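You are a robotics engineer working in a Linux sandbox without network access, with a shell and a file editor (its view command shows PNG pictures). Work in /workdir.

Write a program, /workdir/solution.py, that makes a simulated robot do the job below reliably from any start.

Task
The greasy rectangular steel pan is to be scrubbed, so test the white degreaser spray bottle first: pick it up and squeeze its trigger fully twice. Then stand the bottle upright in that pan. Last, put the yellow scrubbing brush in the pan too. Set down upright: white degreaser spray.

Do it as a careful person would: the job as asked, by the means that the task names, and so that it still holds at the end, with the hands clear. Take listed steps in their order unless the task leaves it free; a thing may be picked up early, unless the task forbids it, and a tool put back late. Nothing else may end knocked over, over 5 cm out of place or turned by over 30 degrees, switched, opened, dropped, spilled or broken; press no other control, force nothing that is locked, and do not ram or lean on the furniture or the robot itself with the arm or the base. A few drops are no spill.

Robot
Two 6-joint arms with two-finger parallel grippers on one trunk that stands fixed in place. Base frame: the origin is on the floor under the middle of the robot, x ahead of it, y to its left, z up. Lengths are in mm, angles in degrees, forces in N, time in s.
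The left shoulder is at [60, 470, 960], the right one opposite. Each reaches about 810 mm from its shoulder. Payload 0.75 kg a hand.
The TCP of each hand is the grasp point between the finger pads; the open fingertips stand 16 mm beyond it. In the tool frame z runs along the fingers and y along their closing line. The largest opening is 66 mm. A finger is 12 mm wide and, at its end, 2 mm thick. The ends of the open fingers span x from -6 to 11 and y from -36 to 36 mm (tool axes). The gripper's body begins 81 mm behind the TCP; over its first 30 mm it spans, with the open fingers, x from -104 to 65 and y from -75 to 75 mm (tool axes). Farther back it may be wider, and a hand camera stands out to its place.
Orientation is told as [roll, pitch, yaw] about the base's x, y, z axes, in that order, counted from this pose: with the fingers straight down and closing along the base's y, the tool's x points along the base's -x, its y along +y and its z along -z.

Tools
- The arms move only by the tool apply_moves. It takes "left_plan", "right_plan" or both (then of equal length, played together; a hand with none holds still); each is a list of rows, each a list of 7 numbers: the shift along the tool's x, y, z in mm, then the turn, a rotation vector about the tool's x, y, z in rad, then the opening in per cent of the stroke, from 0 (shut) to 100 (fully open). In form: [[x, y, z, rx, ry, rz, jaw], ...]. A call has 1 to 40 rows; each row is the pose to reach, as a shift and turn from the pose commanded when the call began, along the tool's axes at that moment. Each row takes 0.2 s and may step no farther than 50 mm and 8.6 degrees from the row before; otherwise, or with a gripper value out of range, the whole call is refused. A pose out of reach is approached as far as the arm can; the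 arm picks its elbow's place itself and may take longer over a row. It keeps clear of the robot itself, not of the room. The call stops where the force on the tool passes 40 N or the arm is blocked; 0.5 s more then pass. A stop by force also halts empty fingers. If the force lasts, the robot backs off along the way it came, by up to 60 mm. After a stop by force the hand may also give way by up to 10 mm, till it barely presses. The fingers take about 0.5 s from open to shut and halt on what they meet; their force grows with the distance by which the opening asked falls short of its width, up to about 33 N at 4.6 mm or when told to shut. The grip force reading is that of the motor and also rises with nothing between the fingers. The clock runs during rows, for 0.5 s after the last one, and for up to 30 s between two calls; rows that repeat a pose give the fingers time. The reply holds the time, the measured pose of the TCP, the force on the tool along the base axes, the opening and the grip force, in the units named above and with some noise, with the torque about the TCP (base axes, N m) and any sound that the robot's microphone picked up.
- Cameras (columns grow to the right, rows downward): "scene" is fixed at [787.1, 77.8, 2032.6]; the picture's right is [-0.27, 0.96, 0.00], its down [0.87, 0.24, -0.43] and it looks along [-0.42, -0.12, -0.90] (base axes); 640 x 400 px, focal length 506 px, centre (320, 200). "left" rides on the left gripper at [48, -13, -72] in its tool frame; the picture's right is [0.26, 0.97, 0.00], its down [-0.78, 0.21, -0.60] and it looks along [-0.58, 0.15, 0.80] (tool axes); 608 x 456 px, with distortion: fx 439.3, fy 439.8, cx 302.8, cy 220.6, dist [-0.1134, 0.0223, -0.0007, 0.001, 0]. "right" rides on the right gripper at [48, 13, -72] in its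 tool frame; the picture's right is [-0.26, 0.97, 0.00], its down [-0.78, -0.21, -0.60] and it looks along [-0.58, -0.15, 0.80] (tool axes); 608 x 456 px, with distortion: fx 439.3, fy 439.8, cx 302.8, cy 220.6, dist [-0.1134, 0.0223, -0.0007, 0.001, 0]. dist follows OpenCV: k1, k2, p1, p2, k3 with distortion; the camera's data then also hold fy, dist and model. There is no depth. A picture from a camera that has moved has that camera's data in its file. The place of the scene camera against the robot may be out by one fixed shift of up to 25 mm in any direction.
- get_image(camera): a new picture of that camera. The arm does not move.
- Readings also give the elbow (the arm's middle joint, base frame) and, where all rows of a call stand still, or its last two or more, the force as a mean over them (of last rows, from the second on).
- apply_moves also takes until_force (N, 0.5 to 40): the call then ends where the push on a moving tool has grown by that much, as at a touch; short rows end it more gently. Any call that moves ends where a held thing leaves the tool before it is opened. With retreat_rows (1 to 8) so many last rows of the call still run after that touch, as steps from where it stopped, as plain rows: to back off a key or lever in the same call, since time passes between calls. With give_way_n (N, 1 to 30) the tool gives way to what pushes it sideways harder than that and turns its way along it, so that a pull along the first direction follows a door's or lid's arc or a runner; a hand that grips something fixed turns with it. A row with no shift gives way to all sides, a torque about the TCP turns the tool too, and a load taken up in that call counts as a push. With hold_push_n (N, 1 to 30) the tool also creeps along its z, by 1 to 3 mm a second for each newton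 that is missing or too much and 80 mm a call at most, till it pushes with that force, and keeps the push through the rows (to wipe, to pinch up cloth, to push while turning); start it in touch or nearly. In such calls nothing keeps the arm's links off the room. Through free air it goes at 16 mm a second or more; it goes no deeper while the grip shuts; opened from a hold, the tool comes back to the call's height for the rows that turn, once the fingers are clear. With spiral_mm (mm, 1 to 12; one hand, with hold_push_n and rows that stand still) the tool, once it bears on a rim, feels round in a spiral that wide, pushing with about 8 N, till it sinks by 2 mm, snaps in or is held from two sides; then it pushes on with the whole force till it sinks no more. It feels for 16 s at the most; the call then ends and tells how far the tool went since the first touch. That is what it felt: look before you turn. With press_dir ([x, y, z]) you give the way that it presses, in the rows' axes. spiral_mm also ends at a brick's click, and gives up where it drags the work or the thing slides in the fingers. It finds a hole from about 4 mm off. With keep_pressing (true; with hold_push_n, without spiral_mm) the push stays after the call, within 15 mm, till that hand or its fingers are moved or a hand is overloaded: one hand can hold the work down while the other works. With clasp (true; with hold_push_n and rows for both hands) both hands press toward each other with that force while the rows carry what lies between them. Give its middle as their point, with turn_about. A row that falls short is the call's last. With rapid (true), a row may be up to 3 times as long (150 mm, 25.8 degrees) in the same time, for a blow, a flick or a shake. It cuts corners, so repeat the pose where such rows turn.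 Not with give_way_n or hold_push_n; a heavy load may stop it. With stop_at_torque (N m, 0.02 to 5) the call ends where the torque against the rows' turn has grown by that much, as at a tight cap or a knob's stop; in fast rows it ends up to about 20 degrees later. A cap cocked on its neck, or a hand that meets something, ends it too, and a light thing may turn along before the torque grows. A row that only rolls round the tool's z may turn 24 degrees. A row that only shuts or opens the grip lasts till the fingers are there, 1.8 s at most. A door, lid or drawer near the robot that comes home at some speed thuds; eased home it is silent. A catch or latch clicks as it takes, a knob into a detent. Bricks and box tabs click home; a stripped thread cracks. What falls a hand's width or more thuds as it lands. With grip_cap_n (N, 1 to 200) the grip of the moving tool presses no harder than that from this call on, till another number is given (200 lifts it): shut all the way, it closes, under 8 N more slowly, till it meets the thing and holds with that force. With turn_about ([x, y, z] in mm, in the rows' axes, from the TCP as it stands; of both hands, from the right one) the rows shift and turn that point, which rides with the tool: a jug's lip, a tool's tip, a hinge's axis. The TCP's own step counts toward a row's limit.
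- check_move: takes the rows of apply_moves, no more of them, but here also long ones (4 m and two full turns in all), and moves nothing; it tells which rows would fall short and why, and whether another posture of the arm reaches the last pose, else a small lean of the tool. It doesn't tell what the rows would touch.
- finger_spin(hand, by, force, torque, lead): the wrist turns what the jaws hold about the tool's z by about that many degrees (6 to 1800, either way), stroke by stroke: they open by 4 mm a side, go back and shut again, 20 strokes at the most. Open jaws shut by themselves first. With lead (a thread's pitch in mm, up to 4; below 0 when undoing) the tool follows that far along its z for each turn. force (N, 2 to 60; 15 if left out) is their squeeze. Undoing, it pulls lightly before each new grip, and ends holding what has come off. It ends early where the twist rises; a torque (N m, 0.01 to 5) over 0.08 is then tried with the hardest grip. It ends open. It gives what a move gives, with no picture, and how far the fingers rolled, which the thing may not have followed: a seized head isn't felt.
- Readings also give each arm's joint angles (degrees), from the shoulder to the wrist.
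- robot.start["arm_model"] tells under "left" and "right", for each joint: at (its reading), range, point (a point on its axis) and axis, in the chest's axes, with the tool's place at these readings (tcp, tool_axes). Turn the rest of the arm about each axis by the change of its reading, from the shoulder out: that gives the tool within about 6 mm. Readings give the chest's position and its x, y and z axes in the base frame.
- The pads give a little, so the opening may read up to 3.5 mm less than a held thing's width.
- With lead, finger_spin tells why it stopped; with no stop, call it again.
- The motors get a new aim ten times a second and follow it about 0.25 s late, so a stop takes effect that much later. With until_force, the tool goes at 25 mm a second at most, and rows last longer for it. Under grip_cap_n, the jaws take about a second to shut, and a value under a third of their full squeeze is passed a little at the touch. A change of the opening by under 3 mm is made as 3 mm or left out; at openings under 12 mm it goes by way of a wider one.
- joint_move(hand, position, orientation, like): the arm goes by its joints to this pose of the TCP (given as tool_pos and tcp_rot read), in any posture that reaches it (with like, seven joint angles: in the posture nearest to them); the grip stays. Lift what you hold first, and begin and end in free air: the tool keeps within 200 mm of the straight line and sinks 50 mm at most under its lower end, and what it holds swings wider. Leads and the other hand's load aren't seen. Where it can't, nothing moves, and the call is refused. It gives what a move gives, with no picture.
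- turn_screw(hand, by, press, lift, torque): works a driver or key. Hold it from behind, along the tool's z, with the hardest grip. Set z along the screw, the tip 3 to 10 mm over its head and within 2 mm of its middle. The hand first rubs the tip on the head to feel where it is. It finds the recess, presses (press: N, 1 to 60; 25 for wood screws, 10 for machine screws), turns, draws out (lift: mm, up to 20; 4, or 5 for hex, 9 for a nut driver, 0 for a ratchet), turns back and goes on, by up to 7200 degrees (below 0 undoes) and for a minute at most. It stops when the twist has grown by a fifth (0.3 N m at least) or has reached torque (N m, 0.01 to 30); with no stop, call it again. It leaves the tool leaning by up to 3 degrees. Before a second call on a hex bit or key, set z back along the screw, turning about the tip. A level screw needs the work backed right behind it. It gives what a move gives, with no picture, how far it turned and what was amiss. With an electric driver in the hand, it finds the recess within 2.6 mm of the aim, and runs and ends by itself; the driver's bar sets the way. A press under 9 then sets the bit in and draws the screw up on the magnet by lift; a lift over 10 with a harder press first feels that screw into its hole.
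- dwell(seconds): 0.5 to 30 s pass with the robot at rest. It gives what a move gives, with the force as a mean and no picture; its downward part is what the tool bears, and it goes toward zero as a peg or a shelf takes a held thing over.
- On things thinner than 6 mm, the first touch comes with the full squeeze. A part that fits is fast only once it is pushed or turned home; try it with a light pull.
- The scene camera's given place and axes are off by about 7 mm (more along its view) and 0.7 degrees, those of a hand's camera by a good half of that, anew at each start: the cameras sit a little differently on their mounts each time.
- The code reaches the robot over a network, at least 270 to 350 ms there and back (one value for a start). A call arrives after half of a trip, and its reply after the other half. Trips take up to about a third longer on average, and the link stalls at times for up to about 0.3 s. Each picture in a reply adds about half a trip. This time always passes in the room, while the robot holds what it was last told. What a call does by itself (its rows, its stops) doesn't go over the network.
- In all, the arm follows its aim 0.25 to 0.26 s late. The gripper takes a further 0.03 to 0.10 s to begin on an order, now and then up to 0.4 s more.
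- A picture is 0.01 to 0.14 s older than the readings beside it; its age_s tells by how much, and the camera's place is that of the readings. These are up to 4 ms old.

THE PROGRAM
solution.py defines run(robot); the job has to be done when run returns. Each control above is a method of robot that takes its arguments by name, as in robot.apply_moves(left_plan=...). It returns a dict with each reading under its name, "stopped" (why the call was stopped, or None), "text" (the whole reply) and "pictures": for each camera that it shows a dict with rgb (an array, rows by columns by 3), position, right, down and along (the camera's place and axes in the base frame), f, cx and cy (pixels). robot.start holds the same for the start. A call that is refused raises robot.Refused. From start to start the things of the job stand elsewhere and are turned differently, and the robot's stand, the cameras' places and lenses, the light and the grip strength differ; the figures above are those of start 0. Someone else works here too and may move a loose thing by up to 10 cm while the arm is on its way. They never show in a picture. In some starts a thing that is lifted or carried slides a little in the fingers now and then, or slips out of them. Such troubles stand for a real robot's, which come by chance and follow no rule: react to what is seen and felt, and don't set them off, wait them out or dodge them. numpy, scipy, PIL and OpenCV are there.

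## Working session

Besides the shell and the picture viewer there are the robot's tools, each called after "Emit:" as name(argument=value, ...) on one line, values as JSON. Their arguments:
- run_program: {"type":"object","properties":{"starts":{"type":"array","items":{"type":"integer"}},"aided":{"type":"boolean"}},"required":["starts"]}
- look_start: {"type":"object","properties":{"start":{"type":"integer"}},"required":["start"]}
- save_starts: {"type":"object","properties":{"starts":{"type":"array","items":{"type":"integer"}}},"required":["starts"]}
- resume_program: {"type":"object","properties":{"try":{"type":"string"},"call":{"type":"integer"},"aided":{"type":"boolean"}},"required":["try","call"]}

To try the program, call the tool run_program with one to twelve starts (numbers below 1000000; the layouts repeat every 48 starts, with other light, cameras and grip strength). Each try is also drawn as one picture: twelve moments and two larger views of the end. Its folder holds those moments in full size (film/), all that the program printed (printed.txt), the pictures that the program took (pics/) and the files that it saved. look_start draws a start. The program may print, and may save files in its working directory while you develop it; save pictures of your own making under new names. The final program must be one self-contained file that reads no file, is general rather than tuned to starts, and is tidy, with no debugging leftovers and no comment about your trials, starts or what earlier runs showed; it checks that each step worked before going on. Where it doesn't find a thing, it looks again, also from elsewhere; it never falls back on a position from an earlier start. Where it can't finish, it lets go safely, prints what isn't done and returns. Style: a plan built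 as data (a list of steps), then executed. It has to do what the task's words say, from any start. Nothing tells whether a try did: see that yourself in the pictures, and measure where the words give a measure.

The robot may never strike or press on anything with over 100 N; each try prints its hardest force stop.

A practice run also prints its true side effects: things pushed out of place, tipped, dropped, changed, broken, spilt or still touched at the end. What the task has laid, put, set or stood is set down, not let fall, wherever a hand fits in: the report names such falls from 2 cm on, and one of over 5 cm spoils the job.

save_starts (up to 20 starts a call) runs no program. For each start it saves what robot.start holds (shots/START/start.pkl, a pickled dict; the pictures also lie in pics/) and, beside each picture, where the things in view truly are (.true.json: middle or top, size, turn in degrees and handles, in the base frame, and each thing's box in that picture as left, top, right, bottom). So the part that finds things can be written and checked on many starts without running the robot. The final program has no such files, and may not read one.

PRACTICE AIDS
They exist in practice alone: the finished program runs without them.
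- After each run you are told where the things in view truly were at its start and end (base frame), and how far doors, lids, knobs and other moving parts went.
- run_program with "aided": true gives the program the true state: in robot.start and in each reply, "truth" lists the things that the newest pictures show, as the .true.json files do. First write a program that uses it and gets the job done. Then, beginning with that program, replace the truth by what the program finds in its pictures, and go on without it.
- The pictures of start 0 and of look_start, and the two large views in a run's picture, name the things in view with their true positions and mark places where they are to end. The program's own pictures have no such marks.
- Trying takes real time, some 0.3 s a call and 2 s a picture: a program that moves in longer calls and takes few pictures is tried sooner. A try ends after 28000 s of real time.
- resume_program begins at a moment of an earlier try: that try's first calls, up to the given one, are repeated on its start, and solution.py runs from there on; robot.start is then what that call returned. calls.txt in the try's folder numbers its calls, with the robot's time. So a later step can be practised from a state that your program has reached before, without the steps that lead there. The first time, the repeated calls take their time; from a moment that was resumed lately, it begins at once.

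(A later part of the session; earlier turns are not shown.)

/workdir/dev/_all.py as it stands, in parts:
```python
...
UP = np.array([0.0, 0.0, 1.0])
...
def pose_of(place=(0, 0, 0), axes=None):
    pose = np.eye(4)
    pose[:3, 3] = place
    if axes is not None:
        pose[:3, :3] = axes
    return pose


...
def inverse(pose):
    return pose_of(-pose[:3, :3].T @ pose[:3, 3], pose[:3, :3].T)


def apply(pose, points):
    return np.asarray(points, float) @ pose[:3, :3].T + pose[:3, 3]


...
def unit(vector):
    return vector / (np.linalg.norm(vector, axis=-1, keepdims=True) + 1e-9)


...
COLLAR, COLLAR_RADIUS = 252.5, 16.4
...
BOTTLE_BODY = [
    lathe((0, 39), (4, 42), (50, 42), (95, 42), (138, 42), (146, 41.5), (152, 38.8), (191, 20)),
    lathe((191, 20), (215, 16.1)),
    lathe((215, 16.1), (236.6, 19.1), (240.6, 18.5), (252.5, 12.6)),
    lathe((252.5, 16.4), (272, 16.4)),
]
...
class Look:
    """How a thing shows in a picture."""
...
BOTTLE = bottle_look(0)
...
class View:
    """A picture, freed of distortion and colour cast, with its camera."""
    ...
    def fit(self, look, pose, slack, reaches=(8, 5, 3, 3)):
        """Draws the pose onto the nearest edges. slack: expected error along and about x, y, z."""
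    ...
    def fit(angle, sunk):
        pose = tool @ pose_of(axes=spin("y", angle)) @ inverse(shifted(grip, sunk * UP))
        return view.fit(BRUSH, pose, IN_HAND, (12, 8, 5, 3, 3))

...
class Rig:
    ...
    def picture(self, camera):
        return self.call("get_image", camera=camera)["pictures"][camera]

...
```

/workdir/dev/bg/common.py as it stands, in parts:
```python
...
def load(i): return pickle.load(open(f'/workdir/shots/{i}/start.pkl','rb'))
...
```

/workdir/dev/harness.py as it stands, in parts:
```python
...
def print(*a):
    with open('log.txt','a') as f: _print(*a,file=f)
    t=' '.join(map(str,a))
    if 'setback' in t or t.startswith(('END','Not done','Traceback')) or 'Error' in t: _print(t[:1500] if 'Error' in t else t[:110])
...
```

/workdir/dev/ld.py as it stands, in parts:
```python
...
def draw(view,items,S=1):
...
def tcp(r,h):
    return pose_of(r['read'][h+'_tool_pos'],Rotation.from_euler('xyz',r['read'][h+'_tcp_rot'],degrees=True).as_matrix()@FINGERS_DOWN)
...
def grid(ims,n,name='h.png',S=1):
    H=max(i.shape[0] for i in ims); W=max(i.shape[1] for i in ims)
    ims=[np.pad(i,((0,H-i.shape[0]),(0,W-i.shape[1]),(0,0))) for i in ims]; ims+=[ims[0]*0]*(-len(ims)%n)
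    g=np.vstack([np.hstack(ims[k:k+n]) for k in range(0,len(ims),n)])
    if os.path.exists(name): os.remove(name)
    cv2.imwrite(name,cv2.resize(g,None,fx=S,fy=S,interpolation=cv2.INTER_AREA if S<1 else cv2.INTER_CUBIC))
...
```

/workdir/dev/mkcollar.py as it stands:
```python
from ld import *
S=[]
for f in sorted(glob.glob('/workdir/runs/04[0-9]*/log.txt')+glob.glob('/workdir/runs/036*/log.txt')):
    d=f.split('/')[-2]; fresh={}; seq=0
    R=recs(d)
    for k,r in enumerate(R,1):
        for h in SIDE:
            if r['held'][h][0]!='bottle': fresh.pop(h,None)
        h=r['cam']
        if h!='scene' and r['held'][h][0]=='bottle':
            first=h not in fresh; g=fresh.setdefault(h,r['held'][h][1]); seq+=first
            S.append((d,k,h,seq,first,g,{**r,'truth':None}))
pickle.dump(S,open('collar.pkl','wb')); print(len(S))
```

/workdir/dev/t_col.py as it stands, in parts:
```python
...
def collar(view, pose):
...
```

```bash
cd /workdir/dev && sed -i "s/{\*\*r,'truth':None}/{**r,'truth':r['truth'].get('white degreaser spray')}/" mkcollar.py && python mkcollar.py && cat > t_col2.py <<'EOF'
from t_col import *
import sys
NECK=Look(BOTTLE_BODY[:3],"white",0.7,(0,0,215),BOTTLE.inside)
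def ranged(r,h,g,verbose=False):
    P=tcp(r,h)@inverse(g); v=View(picture(r),tcp(r,h)@r['mount'][h])
    s,w,cam=collar(v,P); toward=unit(cam*(1,1,0)); axes=np.array([toward,np.cross(UP,toward),UP])
    sight=COLLAR_RADIUS*toward+COLLAR*UP+s@axes-cam
    out=[]
    for z in range(8,-61,-4):
        sh=cam+sight*(COLLAR+z-cam[2])/sight[2]-COLLAR_RADIUS*toward-COLLAR*UP
        f=v.fit(NECK,P@pose_of(sh),np.array([2,2,1,2,2,.3]),(12,8,5,3))
        out.append((f.score,z,f))
    return v,P,axes,out
if __name__=='__main__':
  S=pickle.load(open('collar.pkl','rb')); ims=[]
  want=eval(sys.argv[1])
  n=0
  for d,k,h,seq,first,g,r in S:
    n=0 if first else n+1
    if (d[:3]+'_'+d[9:],seq,n) not in want: continue
    v,P,axes,out=ranged(r,h,g); best=max(out,key=lambda o:o[0])
    print(d,seq,n,'true dz %.0f'%(r['truth']['foot_top_z'][0]-P[2,3]),'best',axes@(inverse(P)@best[2].pose)[:3,3]*0+axes@(apply(inverse(P)@best[2].pose,(0,0,215))-(0,0,215)),np.array([o[0]*100 for o in out]))
    ims.append(draw(v,[(NECK.parts,best[2].pose)]))
  grid(ims[:12],4,S=0.55)
EOF
python t_col2.py "[('046_7018',1,0),('046_7018',1,1),('046_7018',1,5),('043_6045',3,0),('043_6045',3,7),('043_6045',3,9),('043_6045',2,0),('043_6027',2,0),('043_6027',2,5),('044_6043',1,0),('044_7028',1,1),('044_7005',1,1)]"
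```

```text
964
043_start6027 2 0 true dz 2 best [ 1. -0. -0.] [42. 51. 71. 54. 34. 26. 25. 21. 16. 16. 16. 14. 15.  9.  8. 10. 12. 12.]
043_start6027 2 5 true dz -12 best [17.  4. -9.] [14. 15. 19. 23. 57. 40. 29. 22. 22. 18. 13. 10.  9. 11. 10.  8.  4.  3.]
043_start6045 2 0 true dz 5 best [  4.  -0. -12.] [14. 16. 11. 31. 26. 32. 21. 14.  9.  7.  8. 10.  9. 12.  8.  9.  6.  6.]
043_start6045 3 0 true dz -7 best [-1. -1.  4.] [25. 27. 27. 20. 21. 15. 23. 18. 11. 10.  7.  5.  5.  6.  4.  4.  4.  6.]
043_start6045 3 7 true dz -28 best [ 12.  -3. -16.] [ 9. 11. 10. 16. 20. 21. 24. 23. 21. 22. 19. 16. 12.  5.  4.  4.  3.  3.]
043_start6045 3 9 true dz -27 best [ 10.  -2. -12.] [16. 16. 17. 21. 24. 33. 33. 27. 22. 20. 18. 14.  9.  4.  4.  3.  4.  3.]
044_start6043 1 0 true dz 1 best [ 1. -4. -0.] [14. 23. 24. 21. 15. 12.  8. 12.  9.  9.  9.  7.  9.  7.  7. 10.  4.  3.]
044_start7005 1 1 true dz -22 best [ 18.  -0. -48.] [ 9.  8.  7.  9. 10. 13. 11.  9. 20. 20. 21. 23. 22. 21. 27. 17. 19. 13.]
044_start7028 1 1 true dz -65 best [  2.   2. -56.] [ 4.  4.  4.  5.  5.  5.  6.  7.  8.  8. 12. 13. 13. 15.  8. 60. 73. 39.]
046_start7018 1 0 true dz 4 best [-1. -2. -0.] [17. 21. 33. 20. 14. 20. 22. 16. 14. 14. 11. 11.  9.  9.  8. 11. 10.  8.]
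046_start7018 1 1 true dz -45 best [ 21.   5. -48.] [ 7. 10.  7.  8.  9.  8. 10. 10. 11. 15. 14. 17. 19. 32. 48. 31. 22. 20.]
046_start7018 1 5 true dz -49 best [ 21.   3. -36.] [ 8.  6.  7.  6.  9.  7. 11. 10. 10. 10.  9. 12.  6.  6.  6.  5.  5.  4.]
```

View /workdir/dev/h.png

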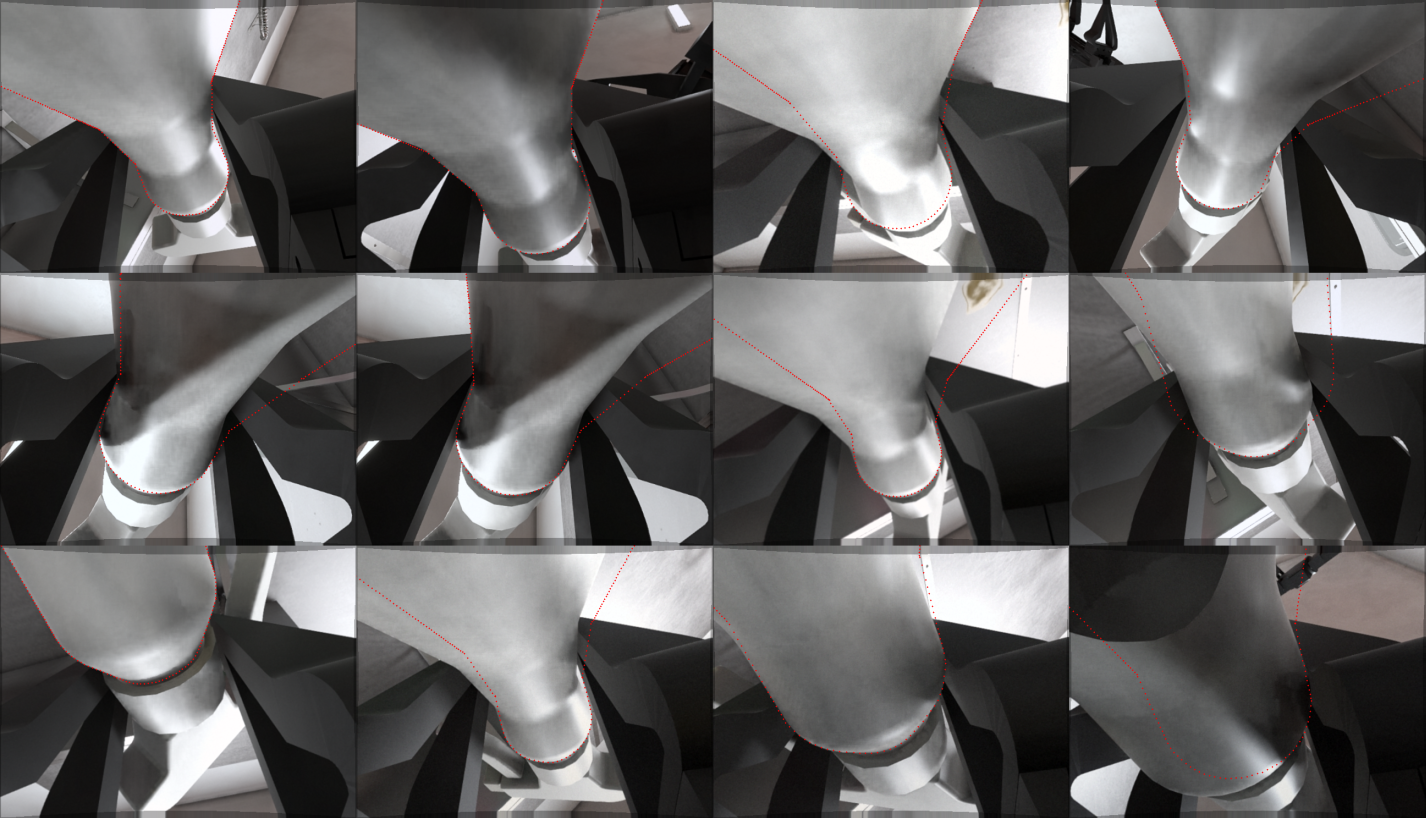

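```bash
cd /workdir/dev && sed -i 's/np.array(\[2,2,1,2,2,.3\]),(12,8,5,3))/np.array([5,5,4,8,8,.3]),(24,16,12,8,5,3))/; s/range(8,-61,-4)/range(6,-61,-6)/' t_col2.py && python t_col2.py "[('046_7018',1,0),('046_7018',1,1),('046_7018',1,5),('043_6045',3,0),('043_6045',3,7),('043_6045',3,9),('043_6045',2,0),('043_6027',2,0),('043_6027',2,5),('044_6043',1,0),('044_7028',1,1),('044_7005',1,1)]"
```

```text
043_start6027 2 0 true dz 2 best [ 1. -0.  1.] [72. 71. 70. 52. 25. 17. 19. 16. 13. 13.  9.  9.]
043_start6027 2 5 true dz -12 best [ 18.   4. -10.] [53. 56. 59. 58. 60. 50. 22. 18. 16.  8.  8.  5.]
043_start6045 2 0 true dz 5 best [-1. -0.  0.] [92. 90. 39. 26. 21. 14.  7. 11. 10. 12.  8.  7.]
043_start6045 3 0 true dz -7 best [ 1. -0. -1.] [37. 39. 35. 71. 24. 19. 16. 10.  8.  4.  5. 14.]
043_start6045 3 7 true dz -28 best [ 13.  -3. -15.] [17. 24. 33. 37. 36. 37. 19. 19. 16.  4.  4.  4.]
043_start6045 3 9 true dz -27 best [ 12.  -3. -16.] [16. 18. 28. 34. 34. 32. 17. 15. 12.  4.  2.  3.]
044_start6043 1 0 true dz 1 best [ 1. -4. -3.] [21. 24. 25. 16.  9.  9. 10.  6. 15. 10.  7.  8.]
044_start7005 1 1 true dz -22 best [  7.   3. -32.] [ 9. 12. 15.  9. 63. 65. 68. 70. 62. 33. 25. 15.]
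044_start7028 1 1 true dz -65 best [  3.   2. -56.] [ 7.  7.  7.  8.  7.  9. 15. 15. 70. 65. 72. 73.]
046_start7018 1 0 true dz 4 best [-0. -2. -0.] [27. 33. 30. 24. 20. 17. 19. 17. 10. 12. 14. 11.]
046_start7018 1 1 true dz -45 best [ 21.   6. -47.] [ 9. 11. 10. 11. 18. 20. 20. 76. 66. 70. 67. 22.]
046_start7018 1 5 true dz -49 best [ 33.   4. -60.] [ 9. 11. 10.  9. 11.  5. 12. 13. 13.  6.  5. 23.]
```

View /workdir/dev/h.png

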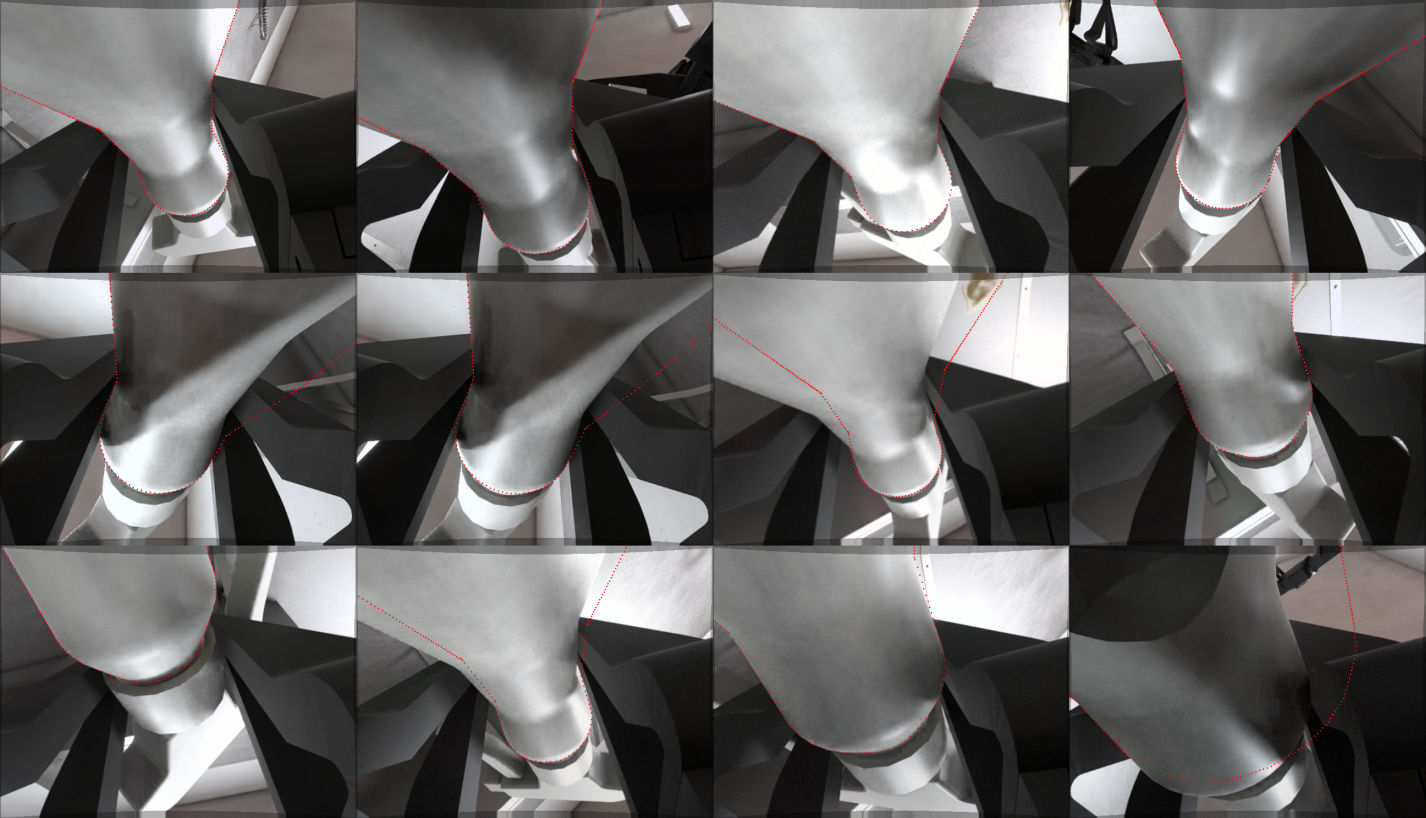

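```bash
cd /workdir/dev; wc -l src/*.py; cat src/i_skills.py
```

```text
   118 src/a_geom.py
    99 src/b_kin.py
   103 src/c_shapes.py
   375 src/d_vision.py
   204 src/e_space.py
   203 src/f_robot.py
   155 src/g_room.py
   455 src/h_plans.py
   307 src/i_skills.py
   209 src/j_job.py
  2228 total
# ---------------------------------------------------------------- skills

HELD_WIDTH = {"bottle": (27.0, 42.0), "brush": (19.0, 33.0)}
EASE_OFF = {"bottle": 0.0, "brush": 4.0}       # the hand aims this much higher, so as not to press when it opens
# The width of collar and trigger together in a full pull: the least, and the most by the angle that a picture shows.
LEAST_PULLED, MOST_PULLED = 44.0, {TRIGGER_STOP: 53.7, 20: 50.6, None: 52.2}
MOST_SLIDE = 14.0               # a bottle that has slid farther leaves no room for the other hand
LOOKOUTS = [np.array([waist, -25.0, elbow, 0, 120, 0]) for waist, elbow in ((45, 64), (20, 78), (60, 88))]


def upright(pose, about):
    """The pose without its tilt, turned about a point of the thing."""
    return turned(pose, righting(pose[:3, 2]), apply(pose, about))


class Skills:
    def __init__(self, rig, room):
        self.rig, self.room = rig, room

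    # -- getting about

    def route(self, arm, goal):
        """The legs of a way to a posture, or None; the bottle stays upright on it."""
        if goal is None:
            return None
        fields = [(Obstacles(self.room.solids(arm.hand) + [(TRUNK_SOLID, np.eye(4))]), 1.0),
                  (Obstacles(self.room.unseen(arm.hand)), 0.5)]
        return free_route(arm.hand, arm.posture, goal, fields, arm.cloud, arm.held == "bottle", 32 if arm.held else 50)

    def way_down(self, arm, pose):
        """The tool's poses from above a place for the held thing down to it."""
        goal = pose @ arm.grip
        if not self.room.over_pan(pose[:3, 3] - self.room.bias(arm.hand), PAN_BOTTOM):
            return [in_reach(arm.hand, arm.held, shifted(goal, LIFT * UP), 6), in_reach(arm.hand, arm.held, goal)]
        above = over_rim(arm.hand, arm.held, goal)
        return [short_of(arm.hand, above) if arm.held == "bottle" else above, above, in_reach(arm.hand, arm.held, goal)]

    def can_carry(self, arm, pose):
        return self.route(arm, easiest_posture(arm.hand, pose @ arm.grip)) is not None

    def can_put(self, arm, pose):
        first, *further = self.way_down(arm, pose)
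        legs = self.route(arm, easiest_posture(arm.hand, first))
        path = legs and arm.path_through(further, legs[-1][-1])
        return path is not None and distance(forward(arm.hand, path[-1])[0], further[-1]) < 12

    def legs_to(self, arm, goal):
        legs = self.route(arm, goal)
        if legs is None:
            raise Setback(f"the {arm.hand} arm finds no free way")
        return legs

    def withdraw(self, arm):
        """Opens an empty hand and takes it back out the way it went in; low down, the fingers open only narrowly."""
        way, arm.way_out = arm.way_out, []
        if arm.jaw < 100:
            arm.set_jaw(NARROW_OPENING if arm.pose[2, 3] < COUNTER + OVER_RIM else FULL_OPENING, 3)
        while way and arm.path_through(way) is None:
            way.pop()
        if way:
            arm.move(*way, pace=12)
        if arm.jaw < 100:
            arm.set_jaw(FULL_OPENING)

    def travel(self, arm, goal):
        """Takes an empty hand to a posture."""
        self.withdraw(arm)
        if goal is None or np.abs(goal - arm.posture).max() > 3:
            for leg in self.legs_to(arm, goal):
                arm.swing(leg[-1])

    def park(self):
        """Takes the empty hands out to the sides, the one that is farther out first."""
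        empty = [arm for arm in self.rig.arms.values() if not arm.held]
        for arm in empty:
            self.withdraw(arm)
        for arm in sorted(empty, key=lambda a: -SIDE[a.hand] * a.pose[1, 3]):
            self.travel(arm, PARKED)

    def search_about(self):
        """Looks from several sides with the empty hands' cameras until no thing is missing."""
        for arm in self.rig.arms.values():
            for posture in LOOKOUTS:
                if self.room.missing() and not arm.held:
                    self.travel(arm, posture)
                    self.room.look_out(arm)
            self.park()

    @staticmethod
    def measure_slide(arm):
        """Notes how the bottle has slid in the fingers, down or toward the palm."""
        slope = collar_slope(arm.look(), arm.pose @ inverse(arm.fresh[0] if arm.fresh else arm.grip))
        if slope is not None:
            fresh_grip, fresh_slope = arm.fresh = arm.fresh or (arm.grip, slope)
            camera = (fresh_grip @ arm.mount)[:3, 3]
            down = (COLLAR - camera[2]) * max(1 - slope / fresh_slope, 0)
            inward = (np.hypot(*camera[:2]) - COLLAR_RADIUS) * max(1 - fresh_slope / slope, 0)
            grip = shifted(fresh_grip, down * UP + inward * unit(fresh_grip[:3, 2] * (1, 1, 0)))
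            if distance(grip, arm.grip) > 5:
                arm.grip = grip

    @staticmethod
    def measure_pivot(arm):
        """Notes how the brush has turned in the fingers; gives whether it has."""
        pose = pivoted_brush(arm.look(), arm.pose, arm.grip)
        if pose is not None:
            arm.grip = inverse(pose) @ arm.pose
        return pose is not None

    def keep_height(self, arm):
        """Looks how the load sits in the fingers, and lifts it by as much as it has sunk."""
        grip, height = arm.grip, arm.load_height
        (self.measure_slide if arm.held == "bottle" else self.measure_pivot)(arm)
        if arm.load_height < height - 3:
            arm.move(shifted(arm.pose, (height - arm.load_height) * UP), pace=10)
        if angle_between(grip, arm.grip) > 10:
            raise Setback(f"the {arm.held} has turned in the fingers")

    def carry(self, arm, goal):
        """Takes a laden hand to a pose."""
        arm.goal, arm.way_out = goal, []
        for leg in self.legs_to(arm, easiest_posture(arm.hand, goal)):
            arm.follow(leg, 18)
        arm.settle(goal, 4, 12)
        self.keep_height(arm)

    # -- coming close to a thing

    def sight_again(self, arm, name, expected, slack, all_round=False):
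        """The thing's pose by the hand's camera; it looks a second time, more widely, before giving up."""
        for more in (0, 12):
            pose = self.room.sight(arm, name, expected, slack + more, all_round)
            if pose is not None:
                return pose
        raise Setback(f"the {arm.hand} hand's camera doesn't see the {name}")

    def face(self, arm, name, stage, all_round=False):
        """Finds a thing from about a stage of the way to it, lines up on it and looks again; gives its pose."""
        expected, middle = self.room.pose(name, arm.hand), LOOK[name].middle
        rough = shifted(expected, apply(self.sight_again(arm, name, expected, 60), middle) - apply(expected, middle))
        if (path := arm.path_through([rough @ stage])) is not None:
            arm.follow(path, 20)
        pose = self.sight_again(arm, name, rough, 20, all_round)
        self.room.note_bias(arm.hand, name, pose)
        return pose

    def close_in(self, arm, name, pose, stages):
        """From the first stage on to the last, each time by a new look at the thing; gives its pose."""
        if distance(arm.pose, pose @ stages[0]) > 8:
            arm.move(pose @ stages[0], pace=8)
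            pose = self.sight_again(arm, name, pose, 10)
        for k, stage in enumerate(stages[1:], 1):
            arm.way_out = [pose @ earlier for earlier in stages[k - 1::-1]]
            arm.move(pose @ stage, pace=max(5.0, 14.0 - 3 * k))
            seen = self.sight_again(arm, name, pose, 10)
            if np.linalg.norm(apply(seen, LOOK[name].middle) - apply(pose, LOOK[name].middle)) > MOVED:
                raise Setback(f"the {name} has moved")
            pose = seen
        return pose

    # -- taking and setting down

    def pick(self, arm, name, grip):
        room, stages = self.room, APPROACH[name](grip)
        planned, arm.goal = room.poses[name], room.pose(name, arm.hand) @ grip
        self.travel(arm, easiest_posture(arm.hand, room.pose(name, arm.hand) @ stages[0]))
        room.survey()
        if name not in room.poses or distance(room.poses[name], planned) > MOVED:
            raise Setback(f"the {name} has been moved")
        pose = self.face(arm, name, stages[0], all_round=True)
        if abs(wrap(yaw_of(pose) - yaw_of(planned))) > 36:
            room.poses[name] = standing(*room.poses[name][:3, 3], yaw_of(pose))
            raise Setback(f"the {name} is turned otherwise than it seemed")
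        if name == "brush" and Planner(room, arm.hand).around(name).gap(HAND_CLOUD, pose @ grip) < 14:
            arm.set_jaw(NARROW_OPENING)
        pose = self.close_in(arm, name, pose, stages)
        if distance(arm.pose, pose @ grip) > 3:
            arm.move(pose @ grip, pace=5)
        room.note_bias(arm.hand, name, pose)
        arm.set_jaw(HELD_WIDTH[name][1], 1)
        arm.set_jaw(0, 3)
        if not HELD_WIDTH[name][0] < arm.opening < HELD_WIDTH[name][1]:
            raise Setback(f"the fingers missed the {name}")
        arm.grip = inverse(upright(pose, grip[:3, 3])) @ arm.pose
        arm.held, arm.fresh, arm.way_out = name, None, [shifted(arm.way_out[-1], 30 * UP)]
        high = room.in_pan(name) or name == "brush"
        del room.poses[name]
        self.keep_height(arm)
        arm.settle(over_rim(arm.hand, name, arm.pose) if high else shifted(arm.pose, LIFT * UP), 8, 10)
        self.keep_height(arm)

    def touch_down(self, arm, goal):
        """Lowers the load toward a pose of the tool until it sinks no more; gives how high above it that is."""
        top, stalls = arm.pose, 0
        height = top[2, 3] - goal[2, 3]
        while stalls < 2:
            above = arm.pose[2, 3] - goal[2, 3]
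            if above < -35:
                raise Setback(f"the {arm.held} meets no ground")
            step = 6.0 if stalls or above < 36 else min(22.0, above - 24)
            aim = blend(goal, top, max(above - step, 0) / height)
            arm.move(shifted(aim, min(above - step, 0) * UP), pace=8)
            stalls = stalls + 1 if above - (arm.pose[2, 3] - goal[2, 3]) < 0.35 * step else 0
        return arm.pose[2, 3] - goal[2, 3]

    def set_down(self, arm, pose):
        """From above a pose of the thing: lowers it till it stands, lets go and draws back; gives whether it could."""
        room, name, top = self.room, arm.held, arm.pose
        early = self.touch_down(arm, in_reach(arm.hand, name, pose @ arm.grip))
        if early > 45 or early > 15 and name == "brush" and self.measure_pivot(arm):
            arm.settle(top, 8, 10)
            return False
        rest = arm.load_pose
        level = pose[2, 3] - room.bias(arm.hand)[2]
        room.poses[name] = standing(*(rest[:2, 3] - room.bias(arm.hand)[:2]), level, yaw_of(rest))
        arm.held, arm.goal, arm.way_out = None, None, [top] if name == "brush" else []
        arm.move(shifted(arm.pose, EASE_OFF[name] * UP))
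        arm.set_jaw(HELD_WIDTH[name][1], 2)
        if name == "bottle":
            slide = arm.grip[2, 3] + early - WAIST
            if slide > MOST_SLIDE:
                arm.move(shifted(arm.pose, -slide * UP), pace=8)
            arm.way_out = waist_approach(arm.pose)[-2::-1]
        self.withdraw(arm)
        return True

    def free_spot(self, arm):
        """The handiest pose on the counter for a held thing, or None."""
        options = Planner(self.room, arm.hand).counter_options(arm)
        return next((pose for _, pose in options if self.can_put(arm, pose)), None)

    def put_on_counter(self, arm, pose):
        if pose is None:
            raise Setback(f"there is no free place on the counter for the {arm.held}")
        self.carry(arm, self.way_down(arm, pose)[0])
        if np.hypot(*(arm.load_pose - pose)[:2, 3]) > 2 * MOVED:
            raise Setback(f"the {arm.held} did not get to its place on the counter")
        if not self.set_down(arm, pose):
            raise Setback(f"the {arm.held} met something on its way down to the counter")

    def turned_to_reach(self, arm, pose):
        """A pose of the bottle, turned about its axis where that spares the shoulder from drawing back."""
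        planner = Planner(self.room, arm.hand)

        def cost(turn):
            other = pose @ standing(0, 0, 0, turn)
            hover = over_rim(arm.hand, "bottle", other @ arm.grip)
            path = arm.path_through([hover])
            miss = distance(forward(arm.hand, path[-1])[0], hover) if path else np.inf
            return over(miss, 3, 4) + abs(turn) / 8 + min(planner.putting("bottle", other, arm.grip), 50)

        return pose @ standing(0, 0, 0, min(sorted(range(-40, 41, 8), key=abs), key=cost))

    def line_up(self, arm, inside):
        """Brings the held thing over a pose in the pan's frame, by the scene camera; gives the pose that it is over."""
        room, name = self.room, arm.held
        for _ in range(3):
            room.check_over_pan(arm)
            pose = room.pose("pan", arm.hand) @ inside
            if name == "bottle":
                pose = self.turned_to_reach(arm, standing(*pose[:3, 3], yaw_of(arm.load_pose)))
            hover = over_rim(arm.hand, name, pose @ arm.grip)
            off = distance(arm.pose, hover)
            if off > 2.5 * MOVED:
                raise Setback("the pan is not where it was")
            if off > 3:
                arm.settle(hover, 3, 10)
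            if off < 10:
                break
        if distance(arm.pose, hover) > 16:
            raise Setback(f"the {name} did not get over its place in the pan")
        self.keep_height(arm)
        return pose

    def put_in_pan(self, arm, pose):
        """Sets the held thing down in the pan; a bottle that meets the rim is tried again nearer the middle."""
        inside = inverse(self.room.pose("pan", arm.hand)) @ pose
        self.carry(arm, self.way_down(arm, pose)[0])
        for _ in range(3 if arm.held == "bottle" else 1):
            if self.set_down(arm, self.line_up(arm, inside)):
                return
            inside[:2, 3] -= np.clip(inside[:2, 3], -22, 22)
        raise Setback(f"the {arm.held} met something on its way down into the pan")

    # -- the trigger

    def reach_for_trigger(self, arm, side):
        """Brings an empty hand up to the trigger of the bottle in the other hand; gives the bottle's pose."""
        stages = trigger_approach(side)[:-1]
        self.travel(arm, easiest_posture(arm.hand, self.room.pose("bottle", arm.hand) @ stages[0]))
        pose = self.close_in(arm, "bottle", self.face(arm, "bottle", stages[0]), stages)
        self.room.note_bias(arm.hand, "bottle", pose)
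        return pose

    def pull_trigger(self, arm, side, pose, lower):
        """One stroke, from the hand's last stage and back to it; gives whether the trigger reached its stop."""
        *stages, seat = [shifted(stage, -lower * UP) for stage in (*trigger_approach(side), trigger_seat(side))]
        pose = self.close_in(arm, "bottle", pose, stages[-2:])
        arm.way_out = [pose @ stage for stage in stages[::-1]]
        arm.move(pose @ seat, pace=5)
        arm.set_jaw(0, 5)
        width, view = arm.opening, arm.look()
        arm.set_jaw(FULL_OPENING, 3)
        arm.move(*arm.way_out[:2], pace=5)
        arm.way_out = arm.way_out[2:]
        return LEAST_PULLED < width < MOST_PULLED.get(trigger_pull(view, pose), 0)
```

```bash
cd /workdir/dev; cat src/j_job.py
```

```text
# ---------------------------------------------------------------- the job

class Job:
    """The steps' actions, and what has been achieved so far."""

    def __init__(self, robot):
        self.rig = Rig(robot)
        self.room = Room(self.rig)
        self.skills = Skills(self.rig, self.room)
        self.squeezes = 0
        self.bottle_taken = False
        self.bad_grip = False           # the trigger can't be worked with the bottle held as it is
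        self.at_trigger = None          # while the free hand stands ready there: its side, and the pose that it sees
        self.begun = self.looked_over = False

    def holds(self, name):
        return self.rig.holding(name) is not None

    def begin(self):
        if any(arm.mount is None for arm in self.rig.arms.values()):
            pictures = self.rig.robot.start["pictures"]
            for hand, arm in self.rig.arms.items():
                arm.calibrate(pictures[hand])
            self.room.survey(self.room.overview(pictures["scene"]))
        self.skills.park()
        self.room.poses.clear()
        self.begun = True

    def find_things(self):
        self.skills.park()
        self.room.survey()
        if self.room.missing():
            self.skills.search_about()
            self.room.survey()
        if self.room.missing():
            raise Setback("not seen: " + ", ".join(self.room.missing()))

    def take(self, hand, name, grip):
        if hand is None:
            raise Setback(f"no hand can reach the {name}")
        self.skills.travel(self.rig.arms[OTHER[hand]], PARKED)
        self.skills.pick(self.rig.arms[hand], name, grip)

    def take_bottle(self):
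        poses = {hand: self.room.pose("bottle", hand) for hand in SIDE}
        _, hand, grip = Choices(self.room).bottle_grip(poses, self.squeezes < 2, 10 if self.bottle_taken else 0)
        self.take(hand, "bottle", grip)
        self.bottle_taken, self.bad_grip = True, False

    def regrips_bottle(self, choices, arm, cost):
        """Stands the bottle on the counter, to be taken anew, if going on in this grip costs more."""
        if cost < choices.cost_anew(arm.lean):
            return False
        anew, pose = choices.bottle_stop(arm, self.squeezes < 2, partial(self.skills.can_put, arm))
        if cost < anew:
            return False
        self.skills.put_on_counter(arm, pose)
        return True

    def check_grip(self, holder):
        self.skills.measure_slide(holder)
        if holder.grip[2, 3] > WAIST + MOST_SLIDE:
            raise Setback("the bottle has slid in the fingers")

    def present_trigger(self):
        holder, choices = self.rig.holding("bottle"), Choices(self.room)
        cost, station, side = np.inf, None, None
        if not self.bad_grip and holder.grip[2, 3] <= WAIST + MOST_SLIDE:
            cost, station, side = choices.station(holder.hand, holder.lean, grip_bearing(holder.grip),
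                                                  partial(self.skills.can_carry, holder))
        if not self.regrips_bottle(choices, holder, cost):
            self.skills.carry(holder, station @ holder.grip)
            self.check_grip(holder)
            self.at_trigger = side, self.skills.reach_for_trigger(self.rig.other(holder), side)

    def squeeze(self):
        holder = self.rig.holding("bottle")
        arm = self.rig.other(holder)
        for lower in (0, 4):
            self.check_grip(holder)
            side, pose = self.at_trigger
            self.at_trigger = side, self.skills.sight_again(arm, "bottle", pose, 10)
            if self.skills.pull_trigger(arm, *self.at_trigger, lower):
                self.squeezes += 1
                return
        self.bad_grip = True
        raise Setback("the trigger does not go all the way")

    def stand_bottle(self):
        self.stand_back()
        if self.room.missing():
            return
        arm, choices = self.rig.holding("bottle"), Choices(self.room)
        self.skills.keep_height(arm)
        cost, pose = choices.with_brush_room(arm.hand, choices.planners[arm.hand].pan_options(arm),
                                             partial(self.skills.can_put, arm))
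        if not self.regrips_bottle(choices, arm, cost):
            self.skills.put_in_pan(arm, pose)
            self.stand_back()

    def take_brush(self):
        choices = Choices(self.room)
        _, hand, dip = choices.brush_way(*self.room.poses["bottle"][:2, 3])
        if hand is None:
            raise Setback("no hand can bring the brush into the pan")
        _, first, grip = choices.brush_fetch(hand, dip)
        self.take(first, "brush", grip)

    def lay_brush(self):
        """Lays the brush in the pan, or on the counter if it has to be taken anew for that."""
        arm = self.rig.holding("brush")
        end, dip = min(itertools.product((0, 180), HELD_DIPS), key=lambda g: angle_between(handle_grip(*g), arm.grip))
        _, pose, in_pan = Choices(self.room).brush_use(arm.hand, dip, self.room.poses["bottle"][:3, 3])
        if pose is None:
            self.skills.put_on_counter(arm, self.skills.free_spot(arm))
        else:
            pose = pose @ handle_grip(0, dip) @ inverse(handle_grip(end, dip))
            (self.skills.put_in_pan if in_pan else self.skills.put_on_counter)(arm, pose)

    def stand_back(self):
        """Takes the empty hands out of the way and looks how things stand."""
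        self.at_trigger = None
        self.skills.park()
        self.room.survey()

    def look_over(self):
        self.stand_back()
        self.looked_over = bottle_stands(self) and self.room.in_pan("brush")

    def recover(self):
        for arm in self.rig.arms.values():
            if arm.goal is not None:
                arm.shunned, arm.goal = arm.shunned + [arm.goal], None
        self.stand_back()
        for name in self.room.seen_by_hand:
            if name == "pan" or not self.room.in_pan(name):
                self.room.poses.pop(name, None)

    def give_up(self):
        """Sets down what is held, where there is room or else where it is, and takes the hands clear."""
        for arm in self.rig.arms.values():
            for _ in range(3):
                if arm.held:
                    with reported():
                        self.skills.put_on_counter(arm, self.skills.free_spot(arm))
                    arm.shunned += [arm.goal] * (arm.goal is not None)
            if arm.held:
                with reported():
                    self.skills.set_down(arm, Planner(self.room, arm.hand).spot_below(arm.load_pose))
        with reported():
            self.skills.park()


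@dataclass(frozen=True)
class Step:
    words: str
    done: object        # tells from the job's state whether the step is behind it
    action: object


def bottle_stands(job):
    return job.squeezes >= 2 and job.room.in_pan("bottle")


PLAN = [
    Step("take the hands out of the view", lambda job: job.begun, Job.begin),
    Step("find the pan, the bottle and the brush", lambda job: not job.room.missing(), Job.find_things),
    Step("pick up the bottle", lambda job: job.holds("bottle") or bottle_stands(job), Job.take_bottle),
    Step("bring the free hand to the trigger", lambda job: job.at_trigger or job.squeezes >= 2, Job.present_trigger),
    Step("squeeze the trigger fully", lambda job: job.squeezes >= 1, Job.squeeze),
    Step("squeeze the trigger fully again", lambda job: job.squeezes >= 2, Job.squeeze),
    Step("stand the bottle upright in the pan", bottle_stands, Job.stand_bottle),
    Step("pick up the brush", lambda job: job.holds("brush") or job.room.in_pan("brush"), Job.take_brush),
    Step("put the brush in the pan", lambda job: job.room.in_pan("brush"), Job.lay_brush),
    Step("take the hands clear and look the work over", lambda job: job.looked_over, Job.look_over),
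]
MOST_ACTIONS, MOST_SETBACKS = 50, 8


@contextmanager
def reported(setbacks=None):
    """Prints whatever goes wrong, and adds it to a list; nothing may end the program with a thing in the air."""
    try:
        yield
    except Exception as setback:
        print(f"  setback: {setback if isinstance(setback, Setback) else repr(setback)}")
        if setbacks is not None:
            setbacks.append(setback)


def run(robot):
    job, setbacks = Job(robot), []
    for _ in range(MOST_ACTIONS):
        step = next((step for step in PLAN if not step.done(job)), None)
        if step is None or len(setbacks) > MOST_SETBACKS:
            break
        print(step.words)
        before = len(setbacks)
        with reported(setbacks):
            step.action(job)
        if len(setbacks) > before:
            with reported():
                job.recover()
    undone = [step.words for step in PLAN if not step.done(job)]
    if undone:
        job.give_up()
        print("Not done:", "; ".join(undone))
    else:
        print("The job is done.")
```

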